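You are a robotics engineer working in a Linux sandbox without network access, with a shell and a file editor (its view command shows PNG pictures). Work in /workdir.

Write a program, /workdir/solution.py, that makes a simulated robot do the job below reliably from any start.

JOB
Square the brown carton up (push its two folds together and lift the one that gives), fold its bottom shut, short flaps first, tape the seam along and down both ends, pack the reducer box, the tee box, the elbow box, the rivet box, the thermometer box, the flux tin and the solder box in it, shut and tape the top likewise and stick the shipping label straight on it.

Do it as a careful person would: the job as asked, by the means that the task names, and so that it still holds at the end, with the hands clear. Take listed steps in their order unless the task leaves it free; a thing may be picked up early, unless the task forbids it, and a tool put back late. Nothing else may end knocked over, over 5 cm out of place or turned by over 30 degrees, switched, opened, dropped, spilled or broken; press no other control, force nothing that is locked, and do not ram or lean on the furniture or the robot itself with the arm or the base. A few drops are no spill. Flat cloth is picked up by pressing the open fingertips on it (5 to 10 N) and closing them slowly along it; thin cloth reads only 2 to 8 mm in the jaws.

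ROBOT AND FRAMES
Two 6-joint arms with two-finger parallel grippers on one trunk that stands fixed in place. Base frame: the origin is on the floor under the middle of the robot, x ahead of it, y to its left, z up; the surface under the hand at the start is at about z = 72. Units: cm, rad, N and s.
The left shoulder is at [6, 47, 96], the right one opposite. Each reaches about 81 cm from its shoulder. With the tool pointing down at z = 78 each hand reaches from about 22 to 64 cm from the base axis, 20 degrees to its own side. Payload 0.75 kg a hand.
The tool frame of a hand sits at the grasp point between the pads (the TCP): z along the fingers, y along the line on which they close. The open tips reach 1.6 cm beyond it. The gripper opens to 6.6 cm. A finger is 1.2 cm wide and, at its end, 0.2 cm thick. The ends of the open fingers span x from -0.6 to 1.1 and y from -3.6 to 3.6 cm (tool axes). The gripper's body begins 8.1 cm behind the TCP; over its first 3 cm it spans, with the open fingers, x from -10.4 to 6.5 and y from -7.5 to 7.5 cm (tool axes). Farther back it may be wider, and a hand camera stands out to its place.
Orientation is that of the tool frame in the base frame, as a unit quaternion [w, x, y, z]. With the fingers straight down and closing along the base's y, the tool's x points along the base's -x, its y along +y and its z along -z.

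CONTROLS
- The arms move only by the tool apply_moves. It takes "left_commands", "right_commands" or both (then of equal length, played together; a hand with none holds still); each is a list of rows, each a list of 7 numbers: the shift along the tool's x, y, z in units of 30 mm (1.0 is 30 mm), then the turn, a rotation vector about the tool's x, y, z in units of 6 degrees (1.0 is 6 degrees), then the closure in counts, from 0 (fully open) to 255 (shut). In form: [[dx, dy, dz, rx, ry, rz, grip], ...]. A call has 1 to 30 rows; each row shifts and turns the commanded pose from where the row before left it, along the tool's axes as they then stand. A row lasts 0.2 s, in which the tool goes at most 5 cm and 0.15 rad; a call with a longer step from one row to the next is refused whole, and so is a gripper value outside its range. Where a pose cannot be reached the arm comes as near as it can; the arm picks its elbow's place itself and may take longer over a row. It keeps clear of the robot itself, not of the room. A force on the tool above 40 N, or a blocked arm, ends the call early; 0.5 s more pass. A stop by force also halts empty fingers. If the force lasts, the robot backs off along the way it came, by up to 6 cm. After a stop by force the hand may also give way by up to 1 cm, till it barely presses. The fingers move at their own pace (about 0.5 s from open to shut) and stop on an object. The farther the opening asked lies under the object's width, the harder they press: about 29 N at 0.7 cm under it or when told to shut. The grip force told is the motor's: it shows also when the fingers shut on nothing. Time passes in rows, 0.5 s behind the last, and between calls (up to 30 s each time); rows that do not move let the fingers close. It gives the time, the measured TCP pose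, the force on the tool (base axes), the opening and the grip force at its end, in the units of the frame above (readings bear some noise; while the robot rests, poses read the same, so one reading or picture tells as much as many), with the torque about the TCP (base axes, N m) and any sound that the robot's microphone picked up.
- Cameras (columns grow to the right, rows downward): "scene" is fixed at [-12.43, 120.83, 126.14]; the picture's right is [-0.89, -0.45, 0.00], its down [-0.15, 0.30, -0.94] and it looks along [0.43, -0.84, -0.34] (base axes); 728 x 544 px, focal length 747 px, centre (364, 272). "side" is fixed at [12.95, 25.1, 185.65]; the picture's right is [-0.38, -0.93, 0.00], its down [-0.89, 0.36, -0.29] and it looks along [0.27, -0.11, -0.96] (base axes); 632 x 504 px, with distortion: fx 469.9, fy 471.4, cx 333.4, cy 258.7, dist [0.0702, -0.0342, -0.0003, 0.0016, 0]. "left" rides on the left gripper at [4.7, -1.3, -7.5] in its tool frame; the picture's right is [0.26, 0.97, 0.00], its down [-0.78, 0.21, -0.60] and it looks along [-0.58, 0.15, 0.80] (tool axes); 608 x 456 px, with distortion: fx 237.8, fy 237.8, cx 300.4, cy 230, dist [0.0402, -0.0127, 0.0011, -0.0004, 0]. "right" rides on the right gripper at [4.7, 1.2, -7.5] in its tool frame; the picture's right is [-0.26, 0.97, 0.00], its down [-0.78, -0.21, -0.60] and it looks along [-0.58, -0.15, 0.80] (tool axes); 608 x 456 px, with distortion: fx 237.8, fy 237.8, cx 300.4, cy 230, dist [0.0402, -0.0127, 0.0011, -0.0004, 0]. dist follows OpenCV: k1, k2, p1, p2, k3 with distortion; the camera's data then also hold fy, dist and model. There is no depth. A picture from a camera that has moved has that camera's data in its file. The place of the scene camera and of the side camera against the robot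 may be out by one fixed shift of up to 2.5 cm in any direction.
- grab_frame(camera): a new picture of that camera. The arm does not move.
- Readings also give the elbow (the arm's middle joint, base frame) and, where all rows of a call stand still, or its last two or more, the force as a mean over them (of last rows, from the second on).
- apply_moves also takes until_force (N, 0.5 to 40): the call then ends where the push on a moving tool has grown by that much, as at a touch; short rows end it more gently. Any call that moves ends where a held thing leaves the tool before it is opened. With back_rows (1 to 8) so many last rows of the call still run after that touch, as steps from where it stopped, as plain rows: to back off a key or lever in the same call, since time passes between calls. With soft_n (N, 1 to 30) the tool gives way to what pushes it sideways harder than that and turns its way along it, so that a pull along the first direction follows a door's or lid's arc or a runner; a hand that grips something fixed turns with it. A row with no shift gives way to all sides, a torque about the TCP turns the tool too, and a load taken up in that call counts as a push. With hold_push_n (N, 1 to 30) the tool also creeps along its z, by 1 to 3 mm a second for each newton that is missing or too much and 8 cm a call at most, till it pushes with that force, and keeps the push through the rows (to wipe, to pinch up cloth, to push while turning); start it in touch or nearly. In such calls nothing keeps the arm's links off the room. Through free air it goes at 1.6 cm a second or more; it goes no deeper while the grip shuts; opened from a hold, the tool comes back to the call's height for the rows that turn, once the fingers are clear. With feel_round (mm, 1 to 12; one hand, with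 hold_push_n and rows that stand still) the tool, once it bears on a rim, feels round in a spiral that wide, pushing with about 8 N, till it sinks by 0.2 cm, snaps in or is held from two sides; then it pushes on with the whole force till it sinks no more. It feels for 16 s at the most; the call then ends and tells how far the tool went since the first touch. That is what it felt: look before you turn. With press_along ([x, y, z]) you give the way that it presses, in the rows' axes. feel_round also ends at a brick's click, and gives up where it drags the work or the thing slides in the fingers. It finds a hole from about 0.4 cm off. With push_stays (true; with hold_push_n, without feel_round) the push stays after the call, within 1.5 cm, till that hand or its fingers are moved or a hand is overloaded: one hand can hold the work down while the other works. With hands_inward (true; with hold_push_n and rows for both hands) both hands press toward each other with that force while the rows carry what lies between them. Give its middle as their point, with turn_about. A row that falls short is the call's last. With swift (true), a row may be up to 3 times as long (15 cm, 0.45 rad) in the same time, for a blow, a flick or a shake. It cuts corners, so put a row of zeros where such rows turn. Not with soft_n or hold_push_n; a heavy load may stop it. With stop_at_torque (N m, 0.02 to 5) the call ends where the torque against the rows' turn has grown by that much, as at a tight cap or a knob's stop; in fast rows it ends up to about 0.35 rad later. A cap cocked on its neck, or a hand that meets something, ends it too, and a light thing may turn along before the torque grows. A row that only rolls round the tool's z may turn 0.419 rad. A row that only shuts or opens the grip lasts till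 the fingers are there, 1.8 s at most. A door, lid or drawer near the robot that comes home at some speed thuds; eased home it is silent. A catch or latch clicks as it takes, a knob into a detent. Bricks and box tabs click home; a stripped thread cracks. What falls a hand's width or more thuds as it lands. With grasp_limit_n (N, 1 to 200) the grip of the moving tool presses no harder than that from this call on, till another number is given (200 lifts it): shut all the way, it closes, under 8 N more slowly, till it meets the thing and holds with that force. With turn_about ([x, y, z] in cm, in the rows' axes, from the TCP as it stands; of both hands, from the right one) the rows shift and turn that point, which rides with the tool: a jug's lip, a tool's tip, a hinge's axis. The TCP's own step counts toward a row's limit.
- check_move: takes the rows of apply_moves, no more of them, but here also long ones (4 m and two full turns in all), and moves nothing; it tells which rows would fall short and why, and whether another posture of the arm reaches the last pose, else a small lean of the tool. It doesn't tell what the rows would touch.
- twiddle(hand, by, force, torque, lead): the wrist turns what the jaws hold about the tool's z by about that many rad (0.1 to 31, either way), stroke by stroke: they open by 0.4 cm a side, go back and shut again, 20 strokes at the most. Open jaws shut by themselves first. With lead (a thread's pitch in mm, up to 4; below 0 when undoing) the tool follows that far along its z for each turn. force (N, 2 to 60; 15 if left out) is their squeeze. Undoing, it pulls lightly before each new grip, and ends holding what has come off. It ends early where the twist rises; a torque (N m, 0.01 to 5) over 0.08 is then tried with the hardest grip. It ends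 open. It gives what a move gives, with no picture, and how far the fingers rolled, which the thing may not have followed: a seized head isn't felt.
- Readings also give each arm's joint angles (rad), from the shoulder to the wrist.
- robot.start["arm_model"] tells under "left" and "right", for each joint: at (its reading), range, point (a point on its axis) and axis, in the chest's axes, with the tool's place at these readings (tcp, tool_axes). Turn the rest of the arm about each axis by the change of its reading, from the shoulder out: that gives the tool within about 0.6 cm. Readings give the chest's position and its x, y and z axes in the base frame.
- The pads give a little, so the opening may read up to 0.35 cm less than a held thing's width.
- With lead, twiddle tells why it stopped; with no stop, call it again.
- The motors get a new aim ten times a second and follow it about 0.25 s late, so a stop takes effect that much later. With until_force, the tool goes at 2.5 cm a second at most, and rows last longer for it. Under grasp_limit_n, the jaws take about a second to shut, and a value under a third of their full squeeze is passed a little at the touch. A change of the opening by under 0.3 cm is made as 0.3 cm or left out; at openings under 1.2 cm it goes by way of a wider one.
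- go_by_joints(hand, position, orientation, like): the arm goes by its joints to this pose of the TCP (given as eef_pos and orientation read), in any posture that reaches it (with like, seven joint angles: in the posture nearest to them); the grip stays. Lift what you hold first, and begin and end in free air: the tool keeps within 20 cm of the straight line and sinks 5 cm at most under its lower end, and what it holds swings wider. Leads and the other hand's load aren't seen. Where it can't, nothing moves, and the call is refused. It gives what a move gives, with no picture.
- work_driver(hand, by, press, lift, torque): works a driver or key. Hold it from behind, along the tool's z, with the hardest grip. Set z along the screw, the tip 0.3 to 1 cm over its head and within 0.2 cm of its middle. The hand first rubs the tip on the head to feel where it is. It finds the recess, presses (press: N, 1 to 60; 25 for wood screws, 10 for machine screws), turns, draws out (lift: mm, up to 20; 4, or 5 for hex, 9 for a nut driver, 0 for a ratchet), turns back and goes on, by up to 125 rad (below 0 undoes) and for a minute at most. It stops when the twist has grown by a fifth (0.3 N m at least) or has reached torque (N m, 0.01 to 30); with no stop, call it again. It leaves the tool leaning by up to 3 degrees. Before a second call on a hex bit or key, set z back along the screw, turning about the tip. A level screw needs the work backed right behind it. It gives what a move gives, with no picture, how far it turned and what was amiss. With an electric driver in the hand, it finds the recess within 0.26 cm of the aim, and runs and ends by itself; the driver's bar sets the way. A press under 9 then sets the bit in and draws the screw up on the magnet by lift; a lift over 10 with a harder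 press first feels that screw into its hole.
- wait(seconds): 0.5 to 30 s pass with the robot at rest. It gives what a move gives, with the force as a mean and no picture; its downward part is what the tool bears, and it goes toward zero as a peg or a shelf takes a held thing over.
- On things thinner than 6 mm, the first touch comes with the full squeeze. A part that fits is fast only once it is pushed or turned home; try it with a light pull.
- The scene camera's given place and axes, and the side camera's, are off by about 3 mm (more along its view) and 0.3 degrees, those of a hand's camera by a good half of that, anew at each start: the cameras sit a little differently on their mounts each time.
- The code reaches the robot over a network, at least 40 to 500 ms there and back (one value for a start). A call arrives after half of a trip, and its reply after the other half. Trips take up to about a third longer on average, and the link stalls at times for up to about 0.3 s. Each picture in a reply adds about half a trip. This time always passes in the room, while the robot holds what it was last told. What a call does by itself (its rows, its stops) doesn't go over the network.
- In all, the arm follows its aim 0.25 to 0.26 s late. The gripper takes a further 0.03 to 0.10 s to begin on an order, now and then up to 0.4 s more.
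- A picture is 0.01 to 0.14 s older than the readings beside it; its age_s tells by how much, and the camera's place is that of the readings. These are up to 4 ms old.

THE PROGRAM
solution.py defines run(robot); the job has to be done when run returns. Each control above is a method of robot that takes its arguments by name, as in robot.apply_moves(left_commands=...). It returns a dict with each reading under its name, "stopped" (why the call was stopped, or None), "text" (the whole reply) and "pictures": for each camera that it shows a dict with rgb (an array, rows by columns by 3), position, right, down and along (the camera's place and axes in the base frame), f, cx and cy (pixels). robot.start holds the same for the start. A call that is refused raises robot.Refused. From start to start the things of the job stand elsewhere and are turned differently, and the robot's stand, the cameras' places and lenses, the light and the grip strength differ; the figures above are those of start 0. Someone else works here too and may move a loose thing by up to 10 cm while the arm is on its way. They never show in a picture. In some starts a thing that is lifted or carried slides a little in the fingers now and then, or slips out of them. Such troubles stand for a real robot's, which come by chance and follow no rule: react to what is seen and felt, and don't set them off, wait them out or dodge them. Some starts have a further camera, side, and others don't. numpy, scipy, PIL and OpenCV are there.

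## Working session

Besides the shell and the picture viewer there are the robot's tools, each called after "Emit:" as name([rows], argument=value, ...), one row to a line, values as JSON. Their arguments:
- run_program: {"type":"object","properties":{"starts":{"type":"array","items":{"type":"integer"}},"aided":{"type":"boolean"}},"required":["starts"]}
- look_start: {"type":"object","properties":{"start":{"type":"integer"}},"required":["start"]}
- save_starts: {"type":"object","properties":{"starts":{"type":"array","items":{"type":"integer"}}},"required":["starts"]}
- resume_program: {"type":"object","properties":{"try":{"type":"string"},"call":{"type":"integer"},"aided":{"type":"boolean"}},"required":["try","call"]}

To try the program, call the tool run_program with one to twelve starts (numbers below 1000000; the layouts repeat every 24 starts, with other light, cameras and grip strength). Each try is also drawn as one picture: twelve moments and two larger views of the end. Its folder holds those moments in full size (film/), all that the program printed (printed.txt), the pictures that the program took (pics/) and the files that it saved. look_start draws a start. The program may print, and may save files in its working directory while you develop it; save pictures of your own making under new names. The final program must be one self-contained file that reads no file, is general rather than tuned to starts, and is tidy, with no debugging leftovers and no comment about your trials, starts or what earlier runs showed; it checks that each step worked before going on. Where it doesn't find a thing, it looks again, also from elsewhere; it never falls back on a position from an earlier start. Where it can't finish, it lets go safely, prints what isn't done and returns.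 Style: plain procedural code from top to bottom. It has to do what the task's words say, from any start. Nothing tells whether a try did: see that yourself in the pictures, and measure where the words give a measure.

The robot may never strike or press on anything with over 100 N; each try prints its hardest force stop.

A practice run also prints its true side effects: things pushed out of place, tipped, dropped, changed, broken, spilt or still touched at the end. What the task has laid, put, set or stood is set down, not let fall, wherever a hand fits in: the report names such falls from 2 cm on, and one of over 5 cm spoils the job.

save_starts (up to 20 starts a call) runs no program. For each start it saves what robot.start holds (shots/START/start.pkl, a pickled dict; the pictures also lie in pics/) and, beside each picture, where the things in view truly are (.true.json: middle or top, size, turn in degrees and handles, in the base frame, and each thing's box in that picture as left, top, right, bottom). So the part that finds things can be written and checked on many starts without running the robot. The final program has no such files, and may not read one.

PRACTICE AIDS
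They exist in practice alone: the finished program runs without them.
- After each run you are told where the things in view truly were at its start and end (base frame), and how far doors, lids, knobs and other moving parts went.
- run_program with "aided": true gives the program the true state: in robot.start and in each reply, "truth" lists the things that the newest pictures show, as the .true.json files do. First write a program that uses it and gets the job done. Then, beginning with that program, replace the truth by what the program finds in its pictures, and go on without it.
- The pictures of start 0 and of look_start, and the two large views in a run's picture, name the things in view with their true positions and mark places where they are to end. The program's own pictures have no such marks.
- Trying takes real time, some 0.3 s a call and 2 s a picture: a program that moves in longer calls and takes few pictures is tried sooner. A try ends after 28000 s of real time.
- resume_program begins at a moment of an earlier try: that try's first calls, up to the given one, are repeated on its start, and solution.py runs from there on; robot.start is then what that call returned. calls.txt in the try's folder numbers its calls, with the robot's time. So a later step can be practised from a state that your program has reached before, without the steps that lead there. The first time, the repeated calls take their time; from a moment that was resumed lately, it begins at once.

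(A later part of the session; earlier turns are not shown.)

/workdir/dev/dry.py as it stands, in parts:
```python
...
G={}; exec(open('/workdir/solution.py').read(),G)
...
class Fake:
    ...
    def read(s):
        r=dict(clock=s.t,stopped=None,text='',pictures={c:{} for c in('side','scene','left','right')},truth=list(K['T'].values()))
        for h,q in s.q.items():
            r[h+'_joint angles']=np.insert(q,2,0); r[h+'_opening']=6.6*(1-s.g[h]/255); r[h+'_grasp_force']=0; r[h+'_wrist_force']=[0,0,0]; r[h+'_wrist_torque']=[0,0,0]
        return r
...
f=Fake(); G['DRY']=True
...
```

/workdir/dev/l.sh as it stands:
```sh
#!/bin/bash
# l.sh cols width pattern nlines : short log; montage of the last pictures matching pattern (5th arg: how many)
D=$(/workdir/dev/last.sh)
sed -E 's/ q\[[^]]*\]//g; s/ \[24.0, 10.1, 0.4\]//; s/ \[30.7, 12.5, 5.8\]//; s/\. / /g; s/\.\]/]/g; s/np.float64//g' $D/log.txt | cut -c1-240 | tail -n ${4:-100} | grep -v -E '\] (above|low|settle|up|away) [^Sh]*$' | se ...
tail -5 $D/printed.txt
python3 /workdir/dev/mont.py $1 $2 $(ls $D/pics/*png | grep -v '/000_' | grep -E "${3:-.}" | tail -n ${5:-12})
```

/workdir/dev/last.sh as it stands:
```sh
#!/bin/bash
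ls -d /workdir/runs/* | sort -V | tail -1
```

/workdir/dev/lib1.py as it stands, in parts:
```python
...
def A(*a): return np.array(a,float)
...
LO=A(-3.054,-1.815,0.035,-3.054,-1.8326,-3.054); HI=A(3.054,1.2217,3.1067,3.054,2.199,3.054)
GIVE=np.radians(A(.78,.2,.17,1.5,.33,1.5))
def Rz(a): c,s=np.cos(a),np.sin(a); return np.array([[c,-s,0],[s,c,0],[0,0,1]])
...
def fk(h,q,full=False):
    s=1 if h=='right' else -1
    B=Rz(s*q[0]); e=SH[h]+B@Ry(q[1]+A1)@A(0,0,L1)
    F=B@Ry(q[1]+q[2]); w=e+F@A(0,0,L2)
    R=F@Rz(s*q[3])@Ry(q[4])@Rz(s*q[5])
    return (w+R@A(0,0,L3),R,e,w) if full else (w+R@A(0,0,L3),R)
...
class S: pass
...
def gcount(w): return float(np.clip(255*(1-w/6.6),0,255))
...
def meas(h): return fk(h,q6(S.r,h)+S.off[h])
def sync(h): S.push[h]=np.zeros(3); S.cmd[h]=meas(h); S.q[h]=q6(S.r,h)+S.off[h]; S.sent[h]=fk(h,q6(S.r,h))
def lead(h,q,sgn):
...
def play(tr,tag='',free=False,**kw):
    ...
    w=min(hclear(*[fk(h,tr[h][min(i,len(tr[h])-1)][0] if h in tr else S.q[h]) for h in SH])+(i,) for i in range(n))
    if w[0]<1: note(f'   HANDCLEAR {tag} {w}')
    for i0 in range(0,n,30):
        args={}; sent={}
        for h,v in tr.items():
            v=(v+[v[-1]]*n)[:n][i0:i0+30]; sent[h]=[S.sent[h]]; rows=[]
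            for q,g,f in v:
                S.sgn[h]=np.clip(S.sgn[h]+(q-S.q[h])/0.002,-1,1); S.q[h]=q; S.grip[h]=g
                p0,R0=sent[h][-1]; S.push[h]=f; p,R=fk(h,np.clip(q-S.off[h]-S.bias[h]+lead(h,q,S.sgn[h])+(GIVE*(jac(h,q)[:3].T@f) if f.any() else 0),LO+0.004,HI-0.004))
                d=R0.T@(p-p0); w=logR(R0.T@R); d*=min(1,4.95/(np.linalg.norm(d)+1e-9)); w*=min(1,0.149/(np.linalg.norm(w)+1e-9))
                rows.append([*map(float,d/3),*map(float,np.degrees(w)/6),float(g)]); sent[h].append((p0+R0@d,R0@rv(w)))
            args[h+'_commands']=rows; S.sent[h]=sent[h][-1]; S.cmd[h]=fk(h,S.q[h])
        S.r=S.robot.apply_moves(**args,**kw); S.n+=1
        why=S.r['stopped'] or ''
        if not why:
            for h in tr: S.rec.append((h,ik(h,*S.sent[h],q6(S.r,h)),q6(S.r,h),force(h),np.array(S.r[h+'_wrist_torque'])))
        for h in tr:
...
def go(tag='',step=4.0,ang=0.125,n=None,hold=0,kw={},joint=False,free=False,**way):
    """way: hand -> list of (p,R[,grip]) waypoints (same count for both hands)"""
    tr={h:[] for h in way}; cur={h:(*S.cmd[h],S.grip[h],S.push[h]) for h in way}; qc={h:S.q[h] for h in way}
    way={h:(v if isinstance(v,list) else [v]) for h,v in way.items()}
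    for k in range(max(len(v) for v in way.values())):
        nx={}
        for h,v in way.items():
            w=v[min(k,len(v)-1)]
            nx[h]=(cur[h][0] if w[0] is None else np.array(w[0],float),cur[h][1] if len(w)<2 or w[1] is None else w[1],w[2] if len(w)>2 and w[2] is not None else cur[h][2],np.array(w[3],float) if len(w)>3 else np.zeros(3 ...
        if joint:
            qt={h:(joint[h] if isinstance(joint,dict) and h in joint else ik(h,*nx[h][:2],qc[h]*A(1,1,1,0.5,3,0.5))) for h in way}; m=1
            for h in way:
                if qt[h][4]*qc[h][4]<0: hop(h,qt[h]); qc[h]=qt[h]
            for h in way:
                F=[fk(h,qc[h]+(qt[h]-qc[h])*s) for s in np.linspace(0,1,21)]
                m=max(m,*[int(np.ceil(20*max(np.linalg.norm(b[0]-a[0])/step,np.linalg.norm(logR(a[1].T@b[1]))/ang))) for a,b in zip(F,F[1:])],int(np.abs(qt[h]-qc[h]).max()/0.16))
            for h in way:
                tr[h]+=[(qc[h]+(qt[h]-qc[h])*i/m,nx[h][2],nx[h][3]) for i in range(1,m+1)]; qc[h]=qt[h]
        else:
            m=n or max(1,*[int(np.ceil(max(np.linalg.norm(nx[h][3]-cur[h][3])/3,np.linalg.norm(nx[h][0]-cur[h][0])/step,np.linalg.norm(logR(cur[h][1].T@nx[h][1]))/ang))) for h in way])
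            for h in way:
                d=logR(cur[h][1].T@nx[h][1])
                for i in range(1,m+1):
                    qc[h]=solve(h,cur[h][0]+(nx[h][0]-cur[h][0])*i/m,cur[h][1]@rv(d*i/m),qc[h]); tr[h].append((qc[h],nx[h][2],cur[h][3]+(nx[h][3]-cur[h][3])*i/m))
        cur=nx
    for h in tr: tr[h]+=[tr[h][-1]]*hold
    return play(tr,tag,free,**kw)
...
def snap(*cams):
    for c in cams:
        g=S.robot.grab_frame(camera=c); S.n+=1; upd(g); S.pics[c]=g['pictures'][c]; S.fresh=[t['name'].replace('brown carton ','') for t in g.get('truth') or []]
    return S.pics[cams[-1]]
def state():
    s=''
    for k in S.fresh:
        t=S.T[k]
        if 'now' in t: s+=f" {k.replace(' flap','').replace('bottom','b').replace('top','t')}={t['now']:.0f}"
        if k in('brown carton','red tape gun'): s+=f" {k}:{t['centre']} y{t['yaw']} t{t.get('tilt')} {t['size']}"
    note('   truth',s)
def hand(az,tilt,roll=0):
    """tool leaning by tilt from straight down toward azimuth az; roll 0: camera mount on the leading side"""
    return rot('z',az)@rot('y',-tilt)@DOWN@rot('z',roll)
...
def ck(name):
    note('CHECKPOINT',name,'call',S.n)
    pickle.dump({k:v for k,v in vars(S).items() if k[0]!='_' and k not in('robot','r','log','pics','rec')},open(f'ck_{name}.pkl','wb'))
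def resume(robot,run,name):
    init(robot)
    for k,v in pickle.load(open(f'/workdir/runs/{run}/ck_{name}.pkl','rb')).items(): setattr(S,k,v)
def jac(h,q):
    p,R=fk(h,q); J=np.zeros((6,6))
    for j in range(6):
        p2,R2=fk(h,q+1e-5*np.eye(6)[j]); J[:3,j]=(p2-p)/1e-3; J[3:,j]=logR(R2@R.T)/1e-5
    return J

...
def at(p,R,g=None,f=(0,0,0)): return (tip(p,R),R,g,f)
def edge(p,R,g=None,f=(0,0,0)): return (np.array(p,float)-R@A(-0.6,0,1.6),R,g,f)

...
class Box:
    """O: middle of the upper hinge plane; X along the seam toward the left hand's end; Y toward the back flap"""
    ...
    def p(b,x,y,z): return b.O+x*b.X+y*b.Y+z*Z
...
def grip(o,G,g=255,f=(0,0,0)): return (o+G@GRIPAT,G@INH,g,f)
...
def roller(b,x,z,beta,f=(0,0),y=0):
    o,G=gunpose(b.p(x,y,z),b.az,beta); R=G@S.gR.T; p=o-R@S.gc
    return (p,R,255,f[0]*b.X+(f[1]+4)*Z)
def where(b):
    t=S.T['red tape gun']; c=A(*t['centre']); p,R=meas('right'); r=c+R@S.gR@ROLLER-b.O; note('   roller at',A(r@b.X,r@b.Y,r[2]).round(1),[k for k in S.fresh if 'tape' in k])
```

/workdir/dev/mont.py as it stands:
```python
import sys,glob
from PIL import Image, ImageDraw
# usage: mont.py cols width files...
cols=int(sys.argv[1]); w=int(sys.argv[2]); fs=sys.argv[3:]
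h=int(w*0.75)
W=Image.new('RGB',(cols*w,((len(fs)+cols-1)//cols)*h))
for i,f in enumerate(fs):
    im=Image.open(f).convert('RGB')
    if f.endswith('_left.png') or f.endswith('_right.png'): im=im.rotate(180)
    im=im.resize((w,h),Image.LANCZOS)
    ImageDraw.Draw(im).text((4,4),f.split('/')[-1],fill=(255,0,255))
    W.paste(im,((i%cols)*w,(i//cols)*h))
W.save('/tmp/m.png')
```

View /tmp/m.png

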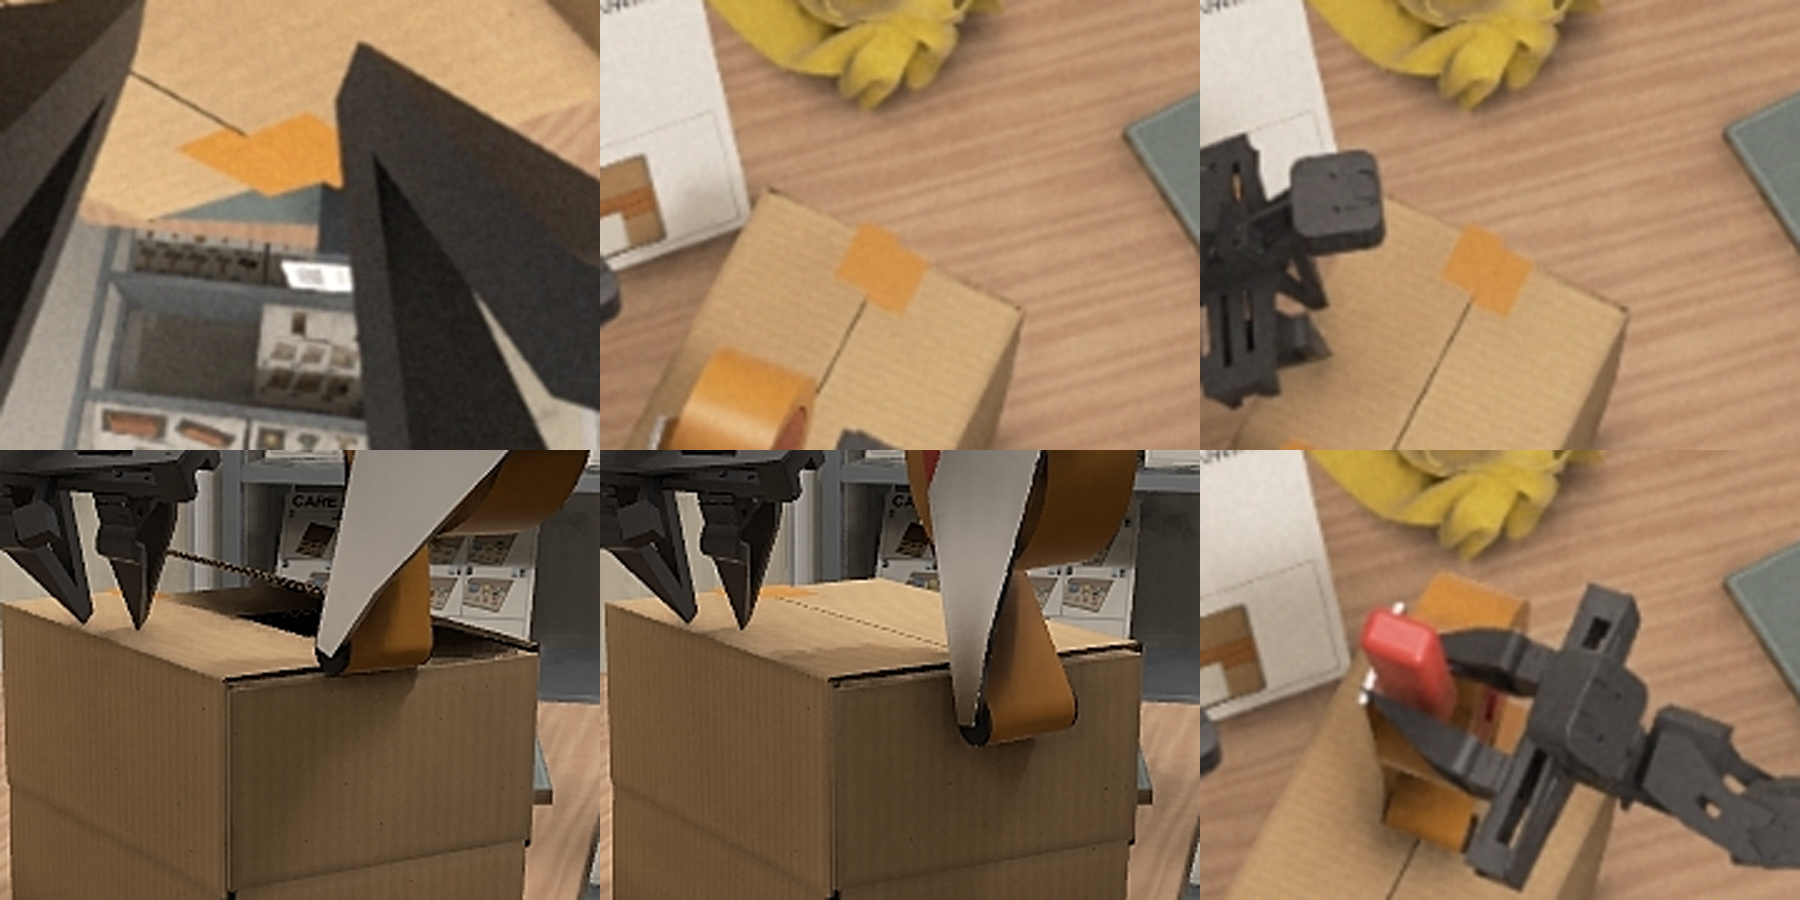

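```bash
cd /workdir
python3 - <<'E'
s=open('/workdir/dev/lib1.py').read()
s=s.replace("S.push[h]=np.zeros(3)","S.push[h]=np.zeros(6)").replace("np.array(w[3],float) if len(w)>3 else np.zeros(3))","np.r_[w[3],np.zeros(6)][:6] if len(w)>3 else np.zeros(6))")
s=s.replace("jac(h,q)[:3].T@f","jac(h,q).T@f").replace("GIVE=np.radians(A(.78,.2,.17,1.5,.33,1.5))","GIVE=np.radians(A(.78,.2,.17,2,.33,2.5))")
s=s.replace("setattr(S,k,v)\n","setattr(S,k,v)\n    S.push={h:np.r_[f,np.zeros(6)][:6] for h,f in S.push.items()}\n")
s=s.replace("    return (p,R,255,f[0]*b.X+(f[1]+4)*Z)","    F=f[0]*b.X+f[1]*Z\n    return (p,R,255,np.r_[F+4*Z,(np.cross(b.p(x,y,z)-p,F)+np.cross(o+G@A(1,0,0)-p,4*Z))/100])")
open('/workdir/dev/lib1.py','w').write(s)
E
cat > dev/e22.py <<'E'
def run(robot):
    resume(robot,'040_start8','wall'); S.obst.pop('roll',0); S.obst.pop('handle',0)
    b=Box((40.8,2.75,90.65),136)
    go('turn',step=2,free=True,right=roller(b,-15.5,-5,125))
    go('touch',step=0.5,hold=2,right=[roller(b,-13.5,-5,125),roller(b,-13.5,-5,125,(7,0))]); snap('side'); where(b)
    go('upw',step=0.5,right=roller(b,-13.5,-2.5,125,(7,0))); go('upw',step=0.5,right=roller(b,-13.5,0,125,(7,0))); snap('side'); where(b)
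    go('round',step=0.6,right=[roller(b,-12.35-1.15*np.cos(a),0.2+1.15*np.sin(a),be,(7*np.cos(a),-10*np.sin(a))) for a,be in zip(np.radians([30,60,90]),(110,90,70))]); snap('side'); where(b)
    for x in(-9,-6,-3):
        go('top',step=0.5,right=roller(b,x,1.35,65,(0,-12)))
    snap('side'); where(b)
    ck('half')
    go('lift',step=1.5,right=roller(b,-3,4,65)); go('lift',step=1.5,right=roller(b,-3,8,65)); go('away',step=3,right=roller(b,-10,8,85,y=-12)); snap('right','left','side'); state()
    go('look',step=3,right=roller(b,-26,-14,85,y=-6)); snap('right')
E
cat dev/lib1.py dev/e22.py > solution.py; python3 dev/dry.py 040_start8 wall
```

```text
HANDCLEAR top (-0.9, 'mount', 6)
CHECKPOINT half call 187
HANDCLEAR lift (-0.4, 'mount', 0)
time 32
```

```bash
cd /workdir; sed -i "s/for x in(-9,-6,-3)/for x in(-9.5,-7,-4.5)/; s/1.35,65,/1.35,70,/; s/roller(b,-3,4,65)/roller(b,-4.5,3,70)/; s/roller(b,-3,8,65)/roller(b,-4.5,8,70)/; /'look'/d; s/snap('right','left','side')/snap('left','side')/" dev/e22.py; cat dev/lib1.py dev/e22.py > solution.py; python3 dev/dry.py 040_start8 wall
```

```text
CHECKPOINT half call 187
time 27
```

Emit:
resume_program(try="040_start8", call=174, aided=true)

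```text
start 8: the program ran to its end; ended at 333 s after 18 calls; force stops 0; side effects: order gun is still touched; carton back bottom is still touched; carton front bottom is still touched; picture: runs/042_start8/film.png
truly, at the start (base frame, cm): brown carton middle [45.4, 2.7, 72.2], turned -90.0 degrees; reducer box middle [32.1, 45.3, 75.2], turned 9.0 degrees; brown carton inside top [41.0, 2.7, 80.8], turned -90.0 degrees; tee box middle [42.4, 46.7, 74.8], turned 4.0 degrees; elbow box middle [33.1, 37.6, 74.6], turned 8.0 degrees; rivet box middle [43.5, 39.0, 74.5], turned 11.0 degrees; thermometer box middle [34.2, 29.9, 74.7], turned 5.0 degrees; flux tin middle [44.5, 31.2, 74.6], turned 7.0 degrees; solder box middle [35.2, 22.1, 75.0], turned 10.0 degrees; shipping label middle [54.9, -49.4, 80.7], turned -80.0 degrees; brown carton front bottom flap middle [36.1, 2.7, 72.2], turned to 0.0 degrees (shut 90.0, open 0.0); brown carton left bottom flap middle [36.4, 6.2, 72.9], turned to 0.0 degrees (shut 90.0, open 0.0); brown carton back bottom flap middle [36.1, -14.3, 73.2], turned to 0.0 degrees (shut 90.0, open 0.0); brown carton left wall middle [45.4, 6.2, 72.9], turned to 2.0 degrees (shut 90.0, open 0.0); order board middle [38.8, 34.4, 72.6], turned 7.0 degrees; brown carton back wall middle [45.5, -14.3, 73.2], turned to 178.0 degrees (shut 90.0, open 0.0)
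truly, at the end (base frame, cm): brown carton middle [34.5, -3.3, 85.6], turned -44.0 degrees; reducer box middle [32.1, 45.3, 75.2], turned 9.0 degrees; brown carton inside top [40.6, 2.9, 90.1], turned -44.0 degrees; tee box middle [42.4, 46.7, 74.8], turned 4.0 degrees; elbow box middle [33.1, 37.6, 74.6], turned 8.0 degrees; rivet box middle [43.5, 39.0, 74.5], turned 11.0 degrees; thermometer box middle [34.2, 29.9, 74.7], turned 5.0 degrees; flux tin middle [44.5, 31.2, 74.6], turned 7.0 degrees; solder box middle [35.1, 22.6, 75.0], turned 16.0 degrees; shipping label middle [54.9, -49.4, 80.7], turned -81.0 degrees; brown carton left bottom flap middle [35.1, 8.1, 90.3], turned to 90.0 degrees (shut 90.0, open 0.0); brown carton left wall middle [32.1, 11.2, 85.6], turned to 87.8 degrees (shut 90.0, open 0.0); red tape gun middle [42.4, -15.8, 112.4], turned -38.0 degrees; brown carton front bottom flap middle [37.5, -0.2, 90.7], turned to 90.3 degrees (shut 90.0, open 0.0); brown carton back bottom flap middle [44.1, 5.6, 90.7], turned to 90.3 degrees (shut 90.0, open 0.0); brown carton back wall middle [47.1, 8.7, 85.6], turned to 92.2 degrees (shut 90.0, open 0.0)
truly, parts that move: brown carton front bottom flap turns from 90 (shut) to 0 (open) degrees: 0 at the start, 0 to 90.3 on the way, 90.3 at the end; brown carton left bottom flap turns from 90 (shut) to 0 (open) degrees: 0 at the start, 0 to 90 on the way, 90 at the end; brown carton back bottom flap turns from 90 (shut) to 0 (open) degrees: 0 at the start, 0 to 90.3 on the way, 90.3 at the end; brown carton left wall turns from 90 (shut) to 0 (open) degrees: 2 at the start, 2 to 87.8 on the way, 87.8 at the end; brown carton back wall turns from 90 (shut) to 0 (open) degrees: 178 at the start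, 92.2 to 178 on the way, 92.2 at the end; brown carton right bottom flap turns from 90 (shut) to 0 (open) degrees: 89.8 at the start, 89.8 to 89.8 on the way, 89.8 at the end
```

```bash
cd /workdir; dev/l.sh 3 600 'left|side' 100 3
```

```text
[175 300] turn r p[63.1 -16.9 101.7] d[0.2 -0 1.6] a2 F[-7 -2 -2] o2.2
[176 303] touch r p[61.3 -14.6 99.9] d[-0.3 0.9 -0.3] a1 F[8 -1 -7] o2.2
   roller at [-13.1   0.2  -5.5] ['gun']
[178 306] upw r p[61 -14.1 102 ] d[-0.6 1.4 -0.7] a2 F[5 -2 -11] o2.2
[179 308] upw r p[61 -14.1 104.6] d[-0.5 1.4 -0.5] a2 F[4 -2 -9] o2.3
   roller at [-12.8   0.2  -0.9] ['gun']
[181 315] round r p[50.6 -5 108.8] d[0.3 -0.3 -3.1] a3 F[8 6 -5] o2.2
[182 317] round r p[48.5 -2.9 108.8] d[0.7 -0.6 -3 ] a3 F[4 2 -5] o2.2
   roller at [-13.4  -0.8  -1.6] ['gun']
[184 320] top r p[47.6 -2.1 109.3] d[1.9 -1.8 -2.6] a5 F[-2 -7 -3] o2.2 heard: rip
[185 322] top r p[46.2 -0.5 109.5] d[2.2 -1.9 -2.4] a5 F[-0 -9 -3] o2.3
[186 324] top r p[44.4 1.5 110 ] d[2.2 -1.7 -1.9] a6 F[1 -8 -0] o2.4 heard: rip
   roller at [-7.1 -0.2  0.8] ['gun']
CHECKPOINT half call 187
[188 327] lift r p[41.9 3.3 112.4] d[-0.2 0.1 -1.1] a1 F[1 3 -8] o2.2 heard: rip
[189 328] lift r p[41.8 3.4 117.5] d[-0.4 0.3 -1 ] a1 F[1 3 -7] o2.2
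[190 332] away r p[41.6 -13.2 118 ] d[0 -0.3 -0.8] a1 F[5 5 -4] o2.2 heard: snap
   truth  C:[34.5, -3.3, 85.6] y-44.0 t90 left b=90 left wall=88 gun:[42.4, -15.8, 112.4] y-38.0 t91 front b=90 back b=90
```

View /tmp/m.png

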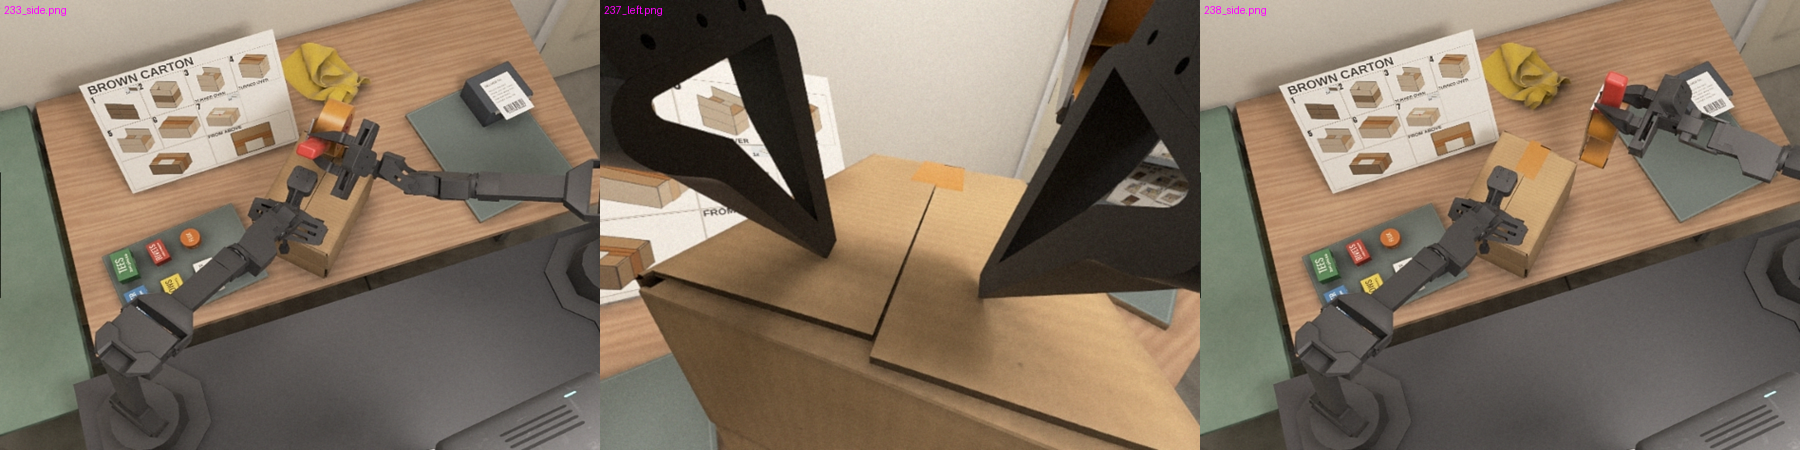

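```bash
cd /workdir; python3 - <<'E'
import cv2,numpy as np
a=cv2.imread('runs/042_start8/film.png'); print(a.shape)
h=a.shape[0]; b=a[int(h*0.55):]; cv2.imwrite('/tmp/m.png',b)
E
```

```text
(1000, 1280, 3)
```

View /tmp/m.png

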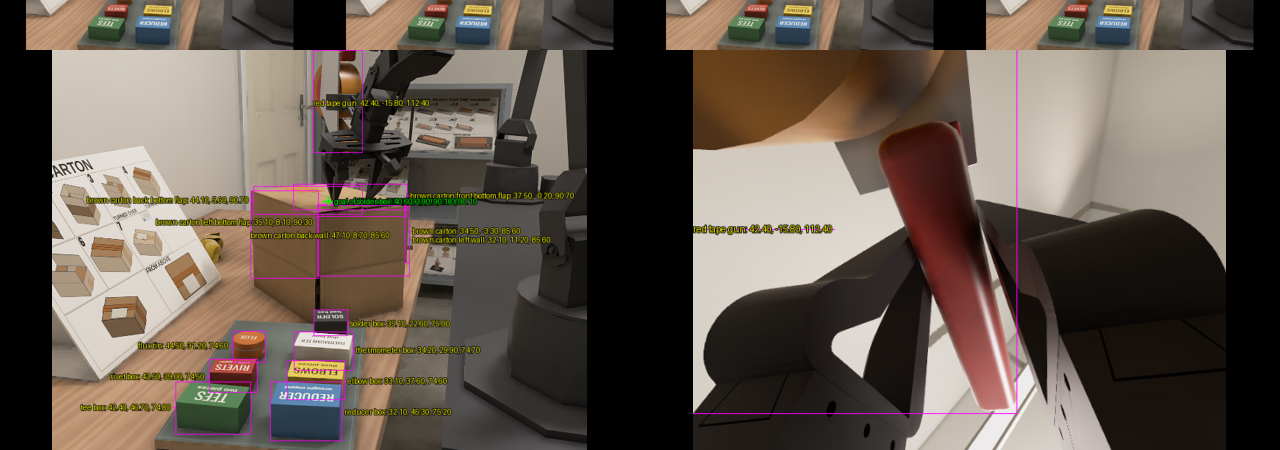

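```bash
cd /workdir
python3 - <<'E'
s=open('/workdir/dev/lib1.py').read()
s=s.replace("return (p,R,255,np.r_[F+4*Z,(np.cross(b.p(x,y,z)-p,F)+np.cross(o+G@A(1,0,0)-p,4*Z))/100])","T=np.cross(b.p(x,y,z)-p,F)\n    return (p,R,255,np.r_[F+4*Z,(T+0.6*R[:,2]*(T@R[:,2])+np.cross(o+G@A(1,0,0)-p,4*Z))/100])")
open('/workdir/dev/lib1.py','w').write(s)
E
cat > dev/e23.py <<'E'
def run(robot):
    resume(robot,'040_start8','wall'); S.obst.pop('roll',0); S.obst.pop('handle',0)
    b=Box((40.8,2.75,90.65),136)
    def top(z,w,f=0): return at(b.p(7.5,0,z),hand(b.az+180,25),gcount(w),-f*Z)
    def side(z,f=0,x=-3,y=5.8): return edge(b.p(x,y,z),hand(b.az+120,30),gcount(3),-f*Z)
    go('turn',step=2,free=True,right=roller(b,-15.5,-6,100))
    go('touch',step=0.5,hold=2,right=[roller(b,-13.5,-6,100),roller(b,-13.5,-6,100,(7,0))]); snap('side'); where(b)
    go('upw',step=0.5,right=roller(b,-13.5,-3,100,(7,0))); go('upw',step=0.5,right=roller(b,-13.5,0,100,(7,0))); snap('side'); where(b)
    go('round',step=0.5,right=[roller(b,-13.3,1.3,95,(5,0)),roller(b,-12.2,1.5,90,(3,-3)),roller(b,-11,1.35,85,(2,-10))]); snap('side'); where(b)
    for x in(-7,-3):
        go('top',step=0.5,right=roller(b,x,1.35,85,(2,-10))); snap('side'); where(b)
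    go('lift',step=1.5,left=[top(0.6,6.6),top(5,6.6),at(b.p(9,11,5),hand(b.az+150,25))])
    go('top',step=1,right=roller(b,4,1.35,85,(2,-10))); go('top',step=0.5,right=roller(b,10,1.35,85,(2,-10))); snap('side'); where(b); state()
    go('over',step=2.5,free=True,left=side(4)); snap('left'); go('press',step=1,left=[side(0.2),side(0.2,15)])
    ck('edge')
    go('round',step=0.5,right=[roller(b,11.5,1.35,70,(2,-9)),roller(b,13,1.2,55,(2,-6)),roller(b,14,0.3,50,(0,-3)),roller(b,13.8,-0.8,48,(0,-2))]); snap('scene'); where(b); state()
    go('down',step=0.5,right=[roller(b,13.5,-1.5,48,(-6,-2)),roller(b,13.5,-5.5,48,(-6,-2))]); snap('scene'); where(b); state()
    ck('tail')
    for be in(58,68,78):
        go(f'cut{be}',step=0.7,right=roller(b,13.5+max(0,be-61)*0.04,-5.5,be,(-6,0))); snap('scene'); where(b)
    go('off',step=1,right=roller(b,18,-5,70)); go('off',step=2,right=roller(b,18,8,70)); go('off',step=3,right=roller(b,5,8,70,y=-12)); snap('scene','side'); state()
    ck('cut')
    go('look',step=3,right=[roller(b,-20,8,60,y=-12),roller(b,-45,0,15,y=-8)]); snap('right')
E
cat dev/lib1.py dev/e23.py > solution.py; python3 dev/dry.py 040_start8 wall
```

```text
CHECKPOINT edge call 193
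CHECKPOINT tail call 198
CHECKPOINT cut call 209
time 58
```

Emit:
resume_program(try="040_start8", call=174, aided=true)

```text
start 8: the program ran to its end; ended at 371 s after 37 calls; force stops 1, the hardest at 40 N; side effects: order gun is still touched; carton back bottom is still touched; picture: runs/043_start8/film.png
truly, at the start (base frame, cm): brown carton middle [45.4, 2.7, 72.2], turned -90.0 degrees; reducer box middle [32.1, 45.3, 75.2], turned 9.0 degrees; brown carton inside top [41.0, 2.7, 80.8], turned -90.0 degrees; tee box middle [42.4, 46.7, 74.8], turned 4.0 degrees; elbow box middle [33.1, 37.6, 74.6], turned 8.0 degrees; rivet box middle [43.5, 39.0, 74.5], turned 11.0 degrees; thermometer box middle [34.2, 29.9, 74.7], turned 5.0 degrees; flux tin middle [44.5, 31.2, 74.6], turned 7.0 degrees; solder box middle [35.2, 22.1, 75.0], turned 10.0 degrees; shipping label middle [54.9, -49.4, 80.7], turned -80.0 degrees; brown carton front bottom flap middle [36.1, 2.7, 72.2], turned to 0.0 degrees (shut 90.0, open 0.0); brown carton left bottom flap middle [36.4, 6.2, 72.9], turned to 0.0 degrees (shut 90.0, open 0.0); brown carton back bottom flap middle [36.1, -14.3, 73.2], turned to 0.0 degrees (shut 90.0, open 0.0); brown carton left wall middle [45.4, 6.2, 72.9], turned to 2.0 degrees (shut 90.0, open 0.0); order board middle [38.8, 34.4, 72.6], turned 7.0 degrees; brown carton back wall middle [45.5, -14.3, 73.2], turned to 178.0 degrees (shut 90.0, open 0.0)
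truly, at the end (base frame, cm): brown carton middle [38.8, -6.6, 85.6], turned -26.0 degrees; reducer box middle [32.1, 45.3, 75.2], turned 9.0 degrees; brown carton inside top [42.6, 1.2, 90.1], turned -26.0 degrees; tee box middle [42.4, 46.7, 74.8], turned 4.0 degrees; elbow box middle [33.1, 37.6, 74.6], turned 8.0 degrees; rivet box middle [43.5, 39.0, 74.5], turned 11.0 degrees; thermometer box middle [34.2, 29.9, 74.7], turned 5.0 degrees; flux tin middle [44.5, 31.2, 74.6], turned 7.0 degrees; solder box middle [35.1, 22.6, 75.0], turned 16.0 degrees; shipping label middle [54.9, -49.4, 80.7], turned -81.0 degrees; brown carton back bottom flap middle [45.2, 4.8, 90.7], turned to 90.2 degrees (shut 90.0, open 0.0); brown carton back wall middle [47.1, 8.7, 85.6], turned to 92.3 degrees (shut 90.0, open 0.0); red tape gun middle [59.2, -25.4, 99.6], turned -37.0 degrees; brown carton right bottom flap middle [50.0, -2.3, 90.3], turned to 89.9 degrees (shut 90.0, open 0.0); brown carton front bottom flap middle [40.7, -2.7, 90.7], turned to 90.2 degrees (shut 90.0, open 0.0); brown carton left bottom flap middle [35.8, 4.4, 90.3], turned to 89.9 degrees (shut 90.0, open 0.0)
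truly, parts that move: brown carton front bottom flap turns from 90 (shut) to 0 (open) degrees: 0 at the start, 0 to 90.3 on the way, 90.2 at the end; brown carton left bottom flap turns from 90 (shut) to 0 (open) degrees: 0 at the start, 0 to 90 on the way, 89.9 at the end; brown carton back bottom flap turns from 90 (shut) to 0 (open) degrees: 0 at the start, 0 to 90.3 on the way, 90.2 at the end; brown carton left wall turns from 90 (shut) to 0 (open) degrees: 2 at the start, 2 to 87.8 on the way, 87.7 at the end; brown carton back wall turns from 90 (shut) to 0 (open) degrees: 178 at the start, 92.2 to 178 on the way, 92.3 at the end; brown carton right bottom flap turns from 90 (shut) to 0 (open) degrees: 90 at the start, 89.9 to 90 on the way, 89.9 at the end
```

```bash
cd /workdir; dev/l.sh 3 600 'scene|right|side' 100 6
```

```text
[175 300] turn r p[57.7 -11.8 104.8] d[0.1 -0.1 1 ] a1 F[-6 -2 -2] o2.2
[176 302] touch r p[55.8 -9.7 103.6] d[-0.4 0.7 -0.2] a2 F[7 -0 -6] o2.2
   roller at [-12.5   0.2  -5.9] ['gun']
[178 305] upw r p[55.7 -9.4 106.2] d[-0.5 0.9 -0.5] a2 F[5 -2 -11] o2.3
[179 307] upw r p[55.5 -9.3 109.3] d[-0.6 1 -0.5] a3 F[4 -2 -9] o2.3 heard: rip
   roller at [-12.1   0.3  -0 ] ['gun']
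[181 312] round r p[49.8 -4.5 112.2] d[-0.8 0.5 0 ] a2 F[5 5 6] o2.2 heard: rip
   roller at [-9.1 -0.2  1.3] ['gun']
[183 316] top r p[47.2 -2.1 112.3] d[-0.6 0.1 0.2] a1 F[1 -1 4] o2.2 heard: rip
   roller at [-6  -0.3  1.3] ['gun']
[185 319] top r p[44.4 0.8 112.2] d[-0.5 0.2 0.1] a1 F[-2 -3 6] o2.2 heard: rip, rip
   roller at [-1.7 -0.1  1.3] ['gun']
[187 324] lift l p[42.1 17.8 97.3] d[0.3 0.2 0.2] a1 F[-4 3 -2] o6.6
[188 327] top r p[39.1 5.7 112.2] d[-0.7 0.2 0 ] a2 F[-1 -5 5] o2.2 heard: rip
[189 330] top r p[34.9 9.8 112.2] d[-0.6 0.2 0 ] a2 F[0 -5 5] o2.2 heard: rip, rip
   roller at [11.6 -0.2  1.2] ['gun']
   truth  C:[34.3, -3.0, 85.9] y-44.0 t90 gun:[35.3, 7.7, 106.4] y-42.0 t90 back b=90 left b=90 left wall=88 front b=90
[191 333] over l p[47.8 6.3 96.1] d[0.5 0.2 0.4] a1 F[-8 5 -2] o3.0
[193 336] press l p[47.8 6.4 92.8] d[0.5 0.2 0.9] a1 F[0 2 30] o3.1
CHECKPOINT edge call 193
[194 343] round r p[24.5 19.6 108 ] d[-1 0.3 -1.5] a4 F[-0 -9 -3] o2.2
[195 346] round r p[23.8 20.9 105.9] d[-0 0 -0.9] a1 F[0 -4 -3] o2.2
   roller at [14.3 -0.2 -1.9] ['gun']
   truth  C:[34.5, -3.3, 85.6] y-44.0 t90 back b=90 gun:[26.3, 16.4, 102.8] y-45.0 t90 right b=90 front b=90 left b=90
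[197 350] down r p[25.2 20.5 102.1] d[1.2 -0.1 -0.1] a4 F[-2 3 -0] o2.3 heard: snap, rip, snap
   roller at [12.1  0.7 -5.6] ['gun']
   truth  C:[34.5, -3.3, 85.6] y-44.0 t90 back b=90 gun:[27.6, 15.9, 98.6] y-46.0 t90 right b=90 front b=90 left b=90
CHECKPOINT tail call 198
[199 352] cut58 r p[26.3 18.8 103.7] d[-0 0.3 -0.1] a7 F[-3 14 -5] o2.3
   roller at [12.5  0.5 -5.2] ['gun']
[201 355] cut68 r p[28 16.8 105.4] d[-0.5 0.5 0.5] a7 F[-4 13 -2] o2.3
   roller at [13.4  0.4 -5 ] ['gun']
[203 357] cut78 r p[30.1 14.7 106.5] d[-0.6 0.5 1.2] a6 F[-3 12 1] o2.3
   roller at [14.3  0.4 -4.6] ['gun']
[205 360] off r p[25.6 18.8 105.5] d[-0.4 0 0 ] a2 F[-0 -9 -3] o2.2
[206 363] off r p[25.5 19.2 117.7] d[-0.5 0.3 -0.8] a2 F[-1 -7 -5] o2.2
[207 364] off r p[25.8 17.2 109.3] d[0 0 0] a0 F[-2 -7 -4] o2.2 STOP row 3 (right hand):  40 N (t
   truth  C:[34.6, -3.4, 85.6] y-44.0 t90 back b=90 gun:[27.8, 14.0, 104.5] y-34.0 t91 right b=90 front b=90 left b=90
CHECKPOINT cut call 209
[210 371] look r p[54.7 -20.3 99.9] d[-0.5 0.2 1 ] a2 F[-5 -2 -2] o2.2
```

View /tmp/m.png

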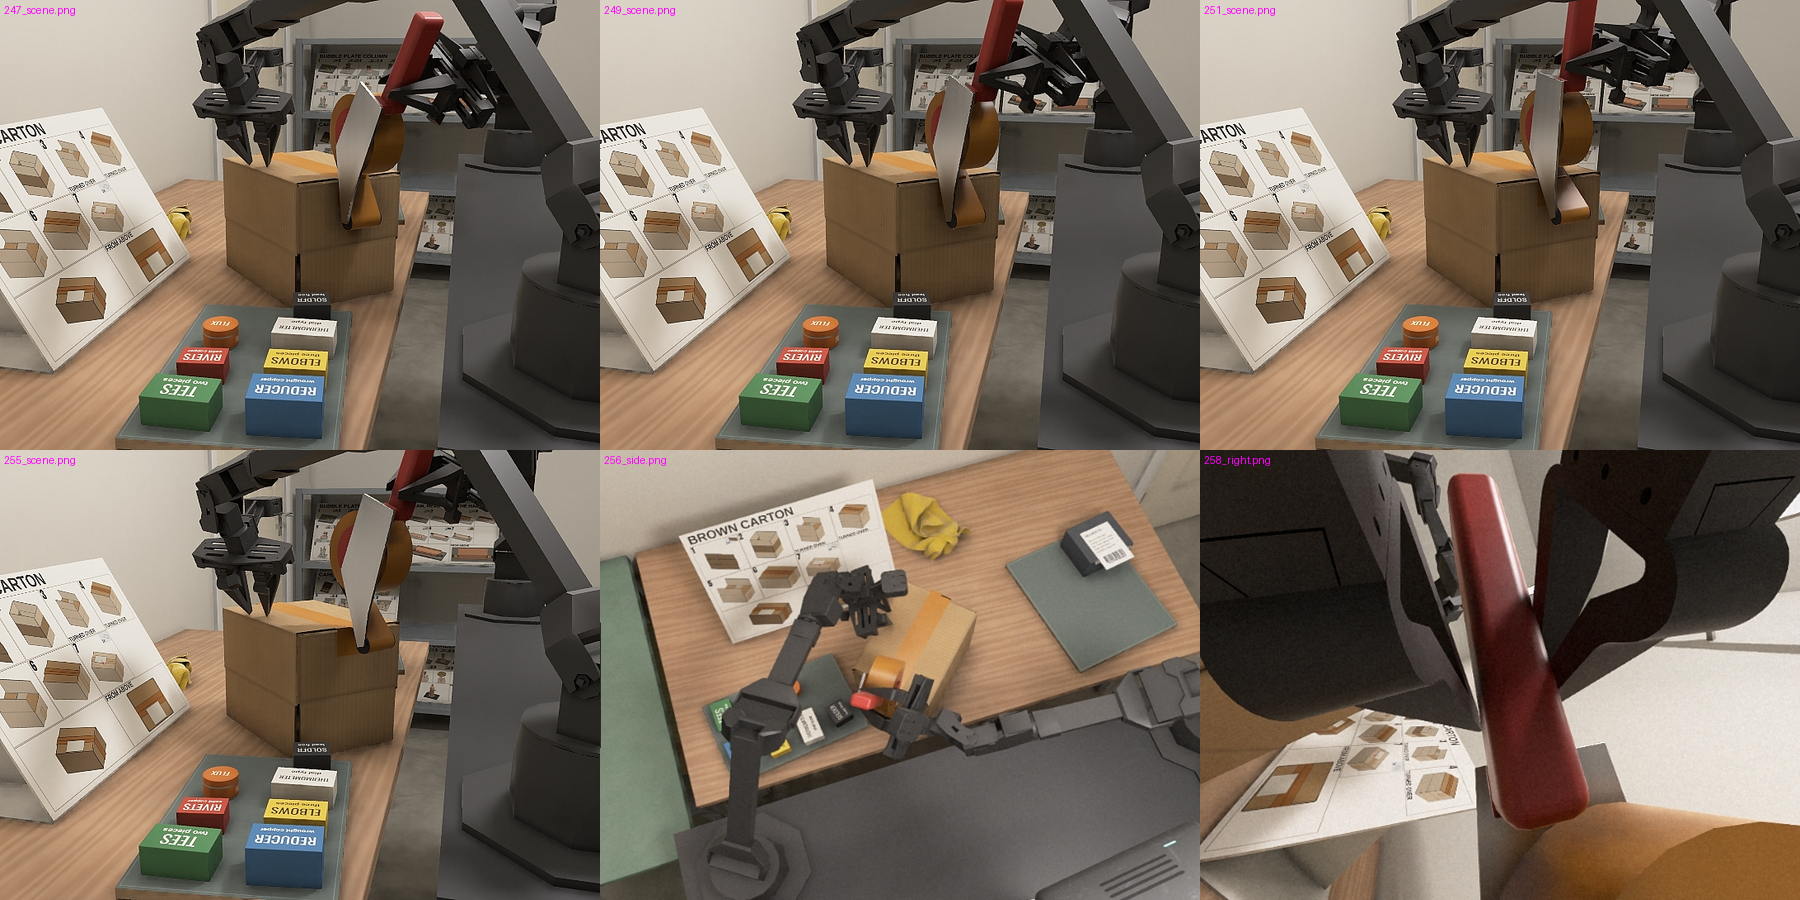

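```bash
cd /workdir; grep -E '^\[(19[4-7]|20[5-7])' runs/043_start8/log.txt | sed -E 's/.*(\[[0-9]+ [0-9]+\]).*(q\[[^]]*\]).*/\1 \2/' | tr '\n' ' '; grep -A1 -E '^207' runs/043_start8/calls.txt; cat > dev/crop.py <<'E'
import sys,cv2,numpy as np,glob,subprocess
D=subprocess.check_output('/workdir/dev/last.sh').decode().strip(); out=[]
W=int(sys.argv[1])
for a in sys.argv[2:]:
    f,*r=a.split(':'); f=f if '/' in f else glob.glob(f'{D}/pics/{f}*png')[0]; im=cv2.imread(f)
    if r: x,y,w=map(int,r[0].split(',')); im=im[y:y+w*3//4,x:x+w]
    out.append(cv2.resize(im,(W,W*3//4),interpolation=cv2.INTER_CUBIC))
n=1800//W
while len(out)>n and len(out)%n: out.append(out[0]*0)
cv2.imwrite('/tmp/m.png',np.vstack([np.hstack(out[i:i+n]) for i in range(0,len(out),n)]))
E
ls runs/043_start8/pics/*png | tail -9 | xargs -n1 basename | tr '\n' ' '; python3 dev/crop.py 450 241:330,170,160 244:330,170,160 255:330,170,160 258:408,60,200
```

```text
[194 343] q[1.5 0.7 1. 1.5 -0.7 -2. ] [195 346] q[1.5 0.8 1. 1.4 -0.8 -2.1] [197 350] q[1.5 0.8 1. 1.3 -0.8 -2. ] [205 360] q[1.5 0.7 1.2 1.3 -0.7 -1.6] [206 363] q[1.5 0.7 0.8 1.8 -0.7 -2.2] [207 364] q[1.5 0.6 1.1 1.6 -0.7 -2. ] 207 364.2 s apply_moves
208 364.6 s grab_frame
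239_left.png 243_scene.png 245_scene.png 247_scene.png 249_scene.png 251_scene.png 255_scene.png 256_side.png 258_right.png Traceback (most recent call last):
  File "/workdir/dev/crop.py", line 5, in <module>
    f,*r=a.split(':'); f=f if '/' in f else glob.glob(f'{D}/pics/{f}*png')[0]; im=cv2.imread(f)
                                            ~~~~~~~~~~~~~~~~~~~~~~~~~~~~~~^^^
IndexError: list index out of range
```

View /tmp/m.png

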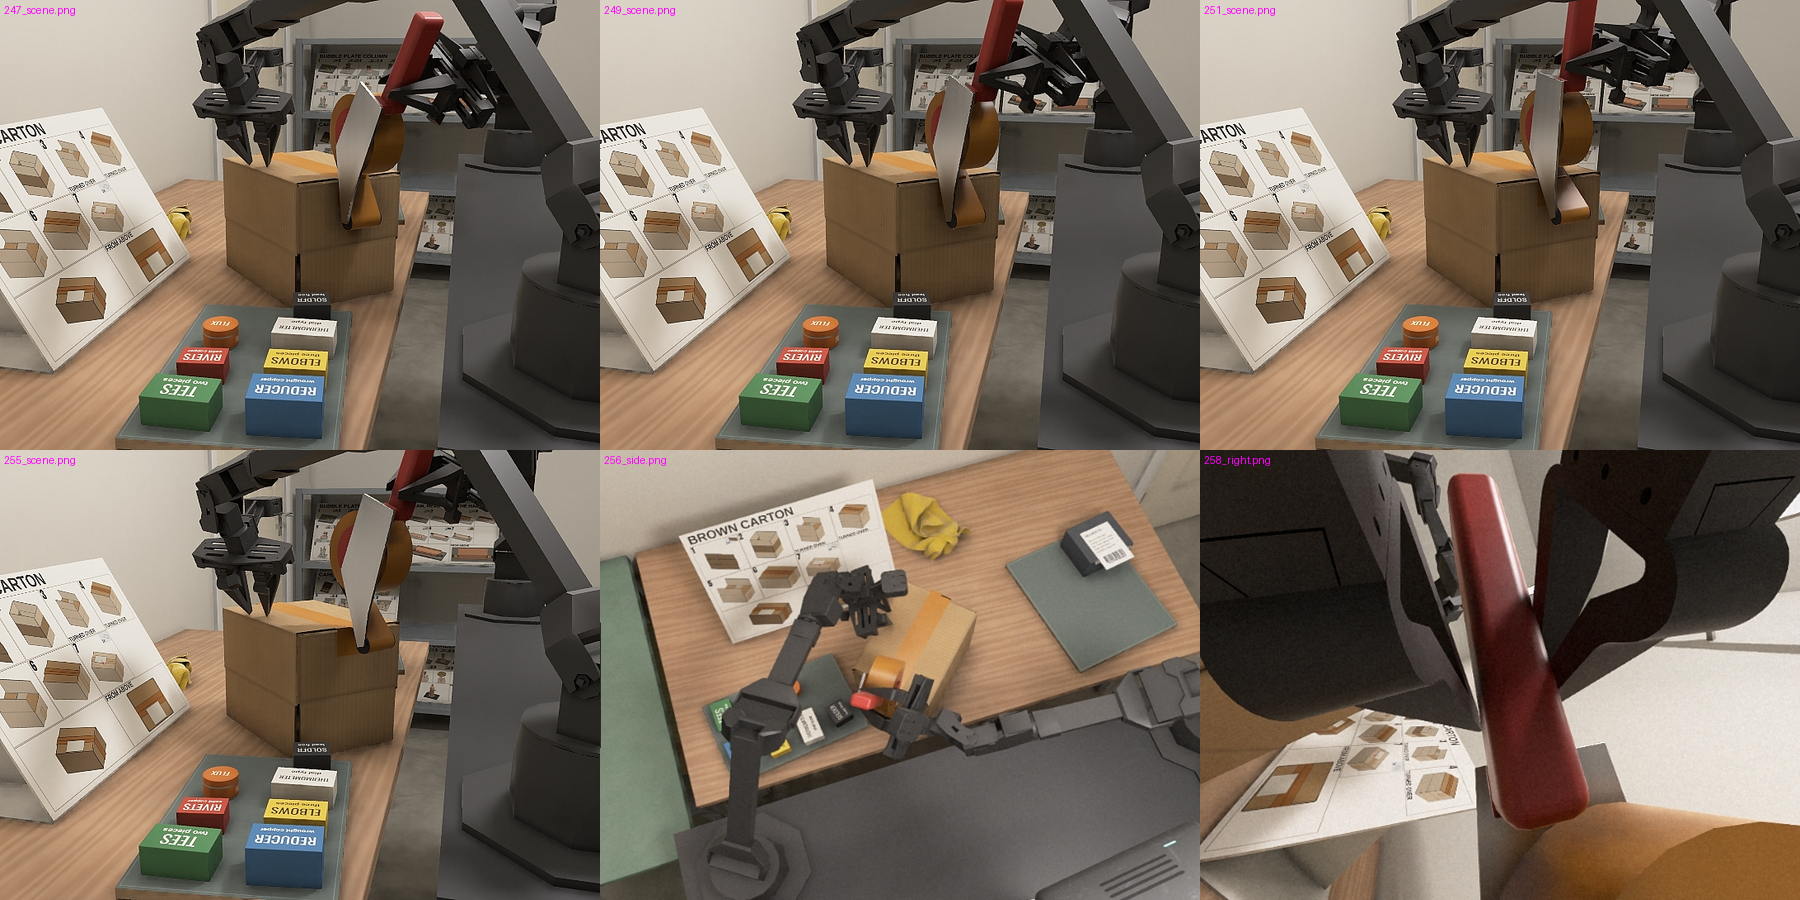

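```bash
cd /workdir; ls runs/043_start8/film | tr '\n' ' '; python3 dev/crop.py 450 243:330,170,160 245:330,170,160 255:330,170,160 258:408,60,200; python3 - <<'E'
exec(open('/workdir/dev/lib1.py').read())
for q in ([1.5,.7,.8,1.8,-.7,-2.2],[1.5,.6,1.1,1.6,-.7,-2.]):
    p,R,e,w=fk('right',A(*q),True); print(p,e,w, 'mount',p+R@A(-10.8,0,-12))
K=pickle.load(open('/workdir/runs/043_start8/ck_cut.pkl','rb')); print(fk('left',K['q']['left'],True)[2:])
E
```

```text
00_298s.png 01_316s.png 02_333s.png 03_333s.png 04_346s.png 05_350s.png 06_353s.png 07_355s.png 08_358s.png 09_358s.png 10_365s.png 11_371s.png [ 23.4   21.19 115.4 ] [  7.69 -23.18 115.11] [  9.81   6.67 117.23] mount [ 12.73  16.06 126.37]
[ 23.55  18.63 111.19] [  7.55 -25.2  117.4 ] [  9.65   4.47 113.53] mount [ 12.35  14.48 122.06]
(array([ 25.71,  32.94, 114.69]), array([ 49.72,  15.81, 109.23]))
```

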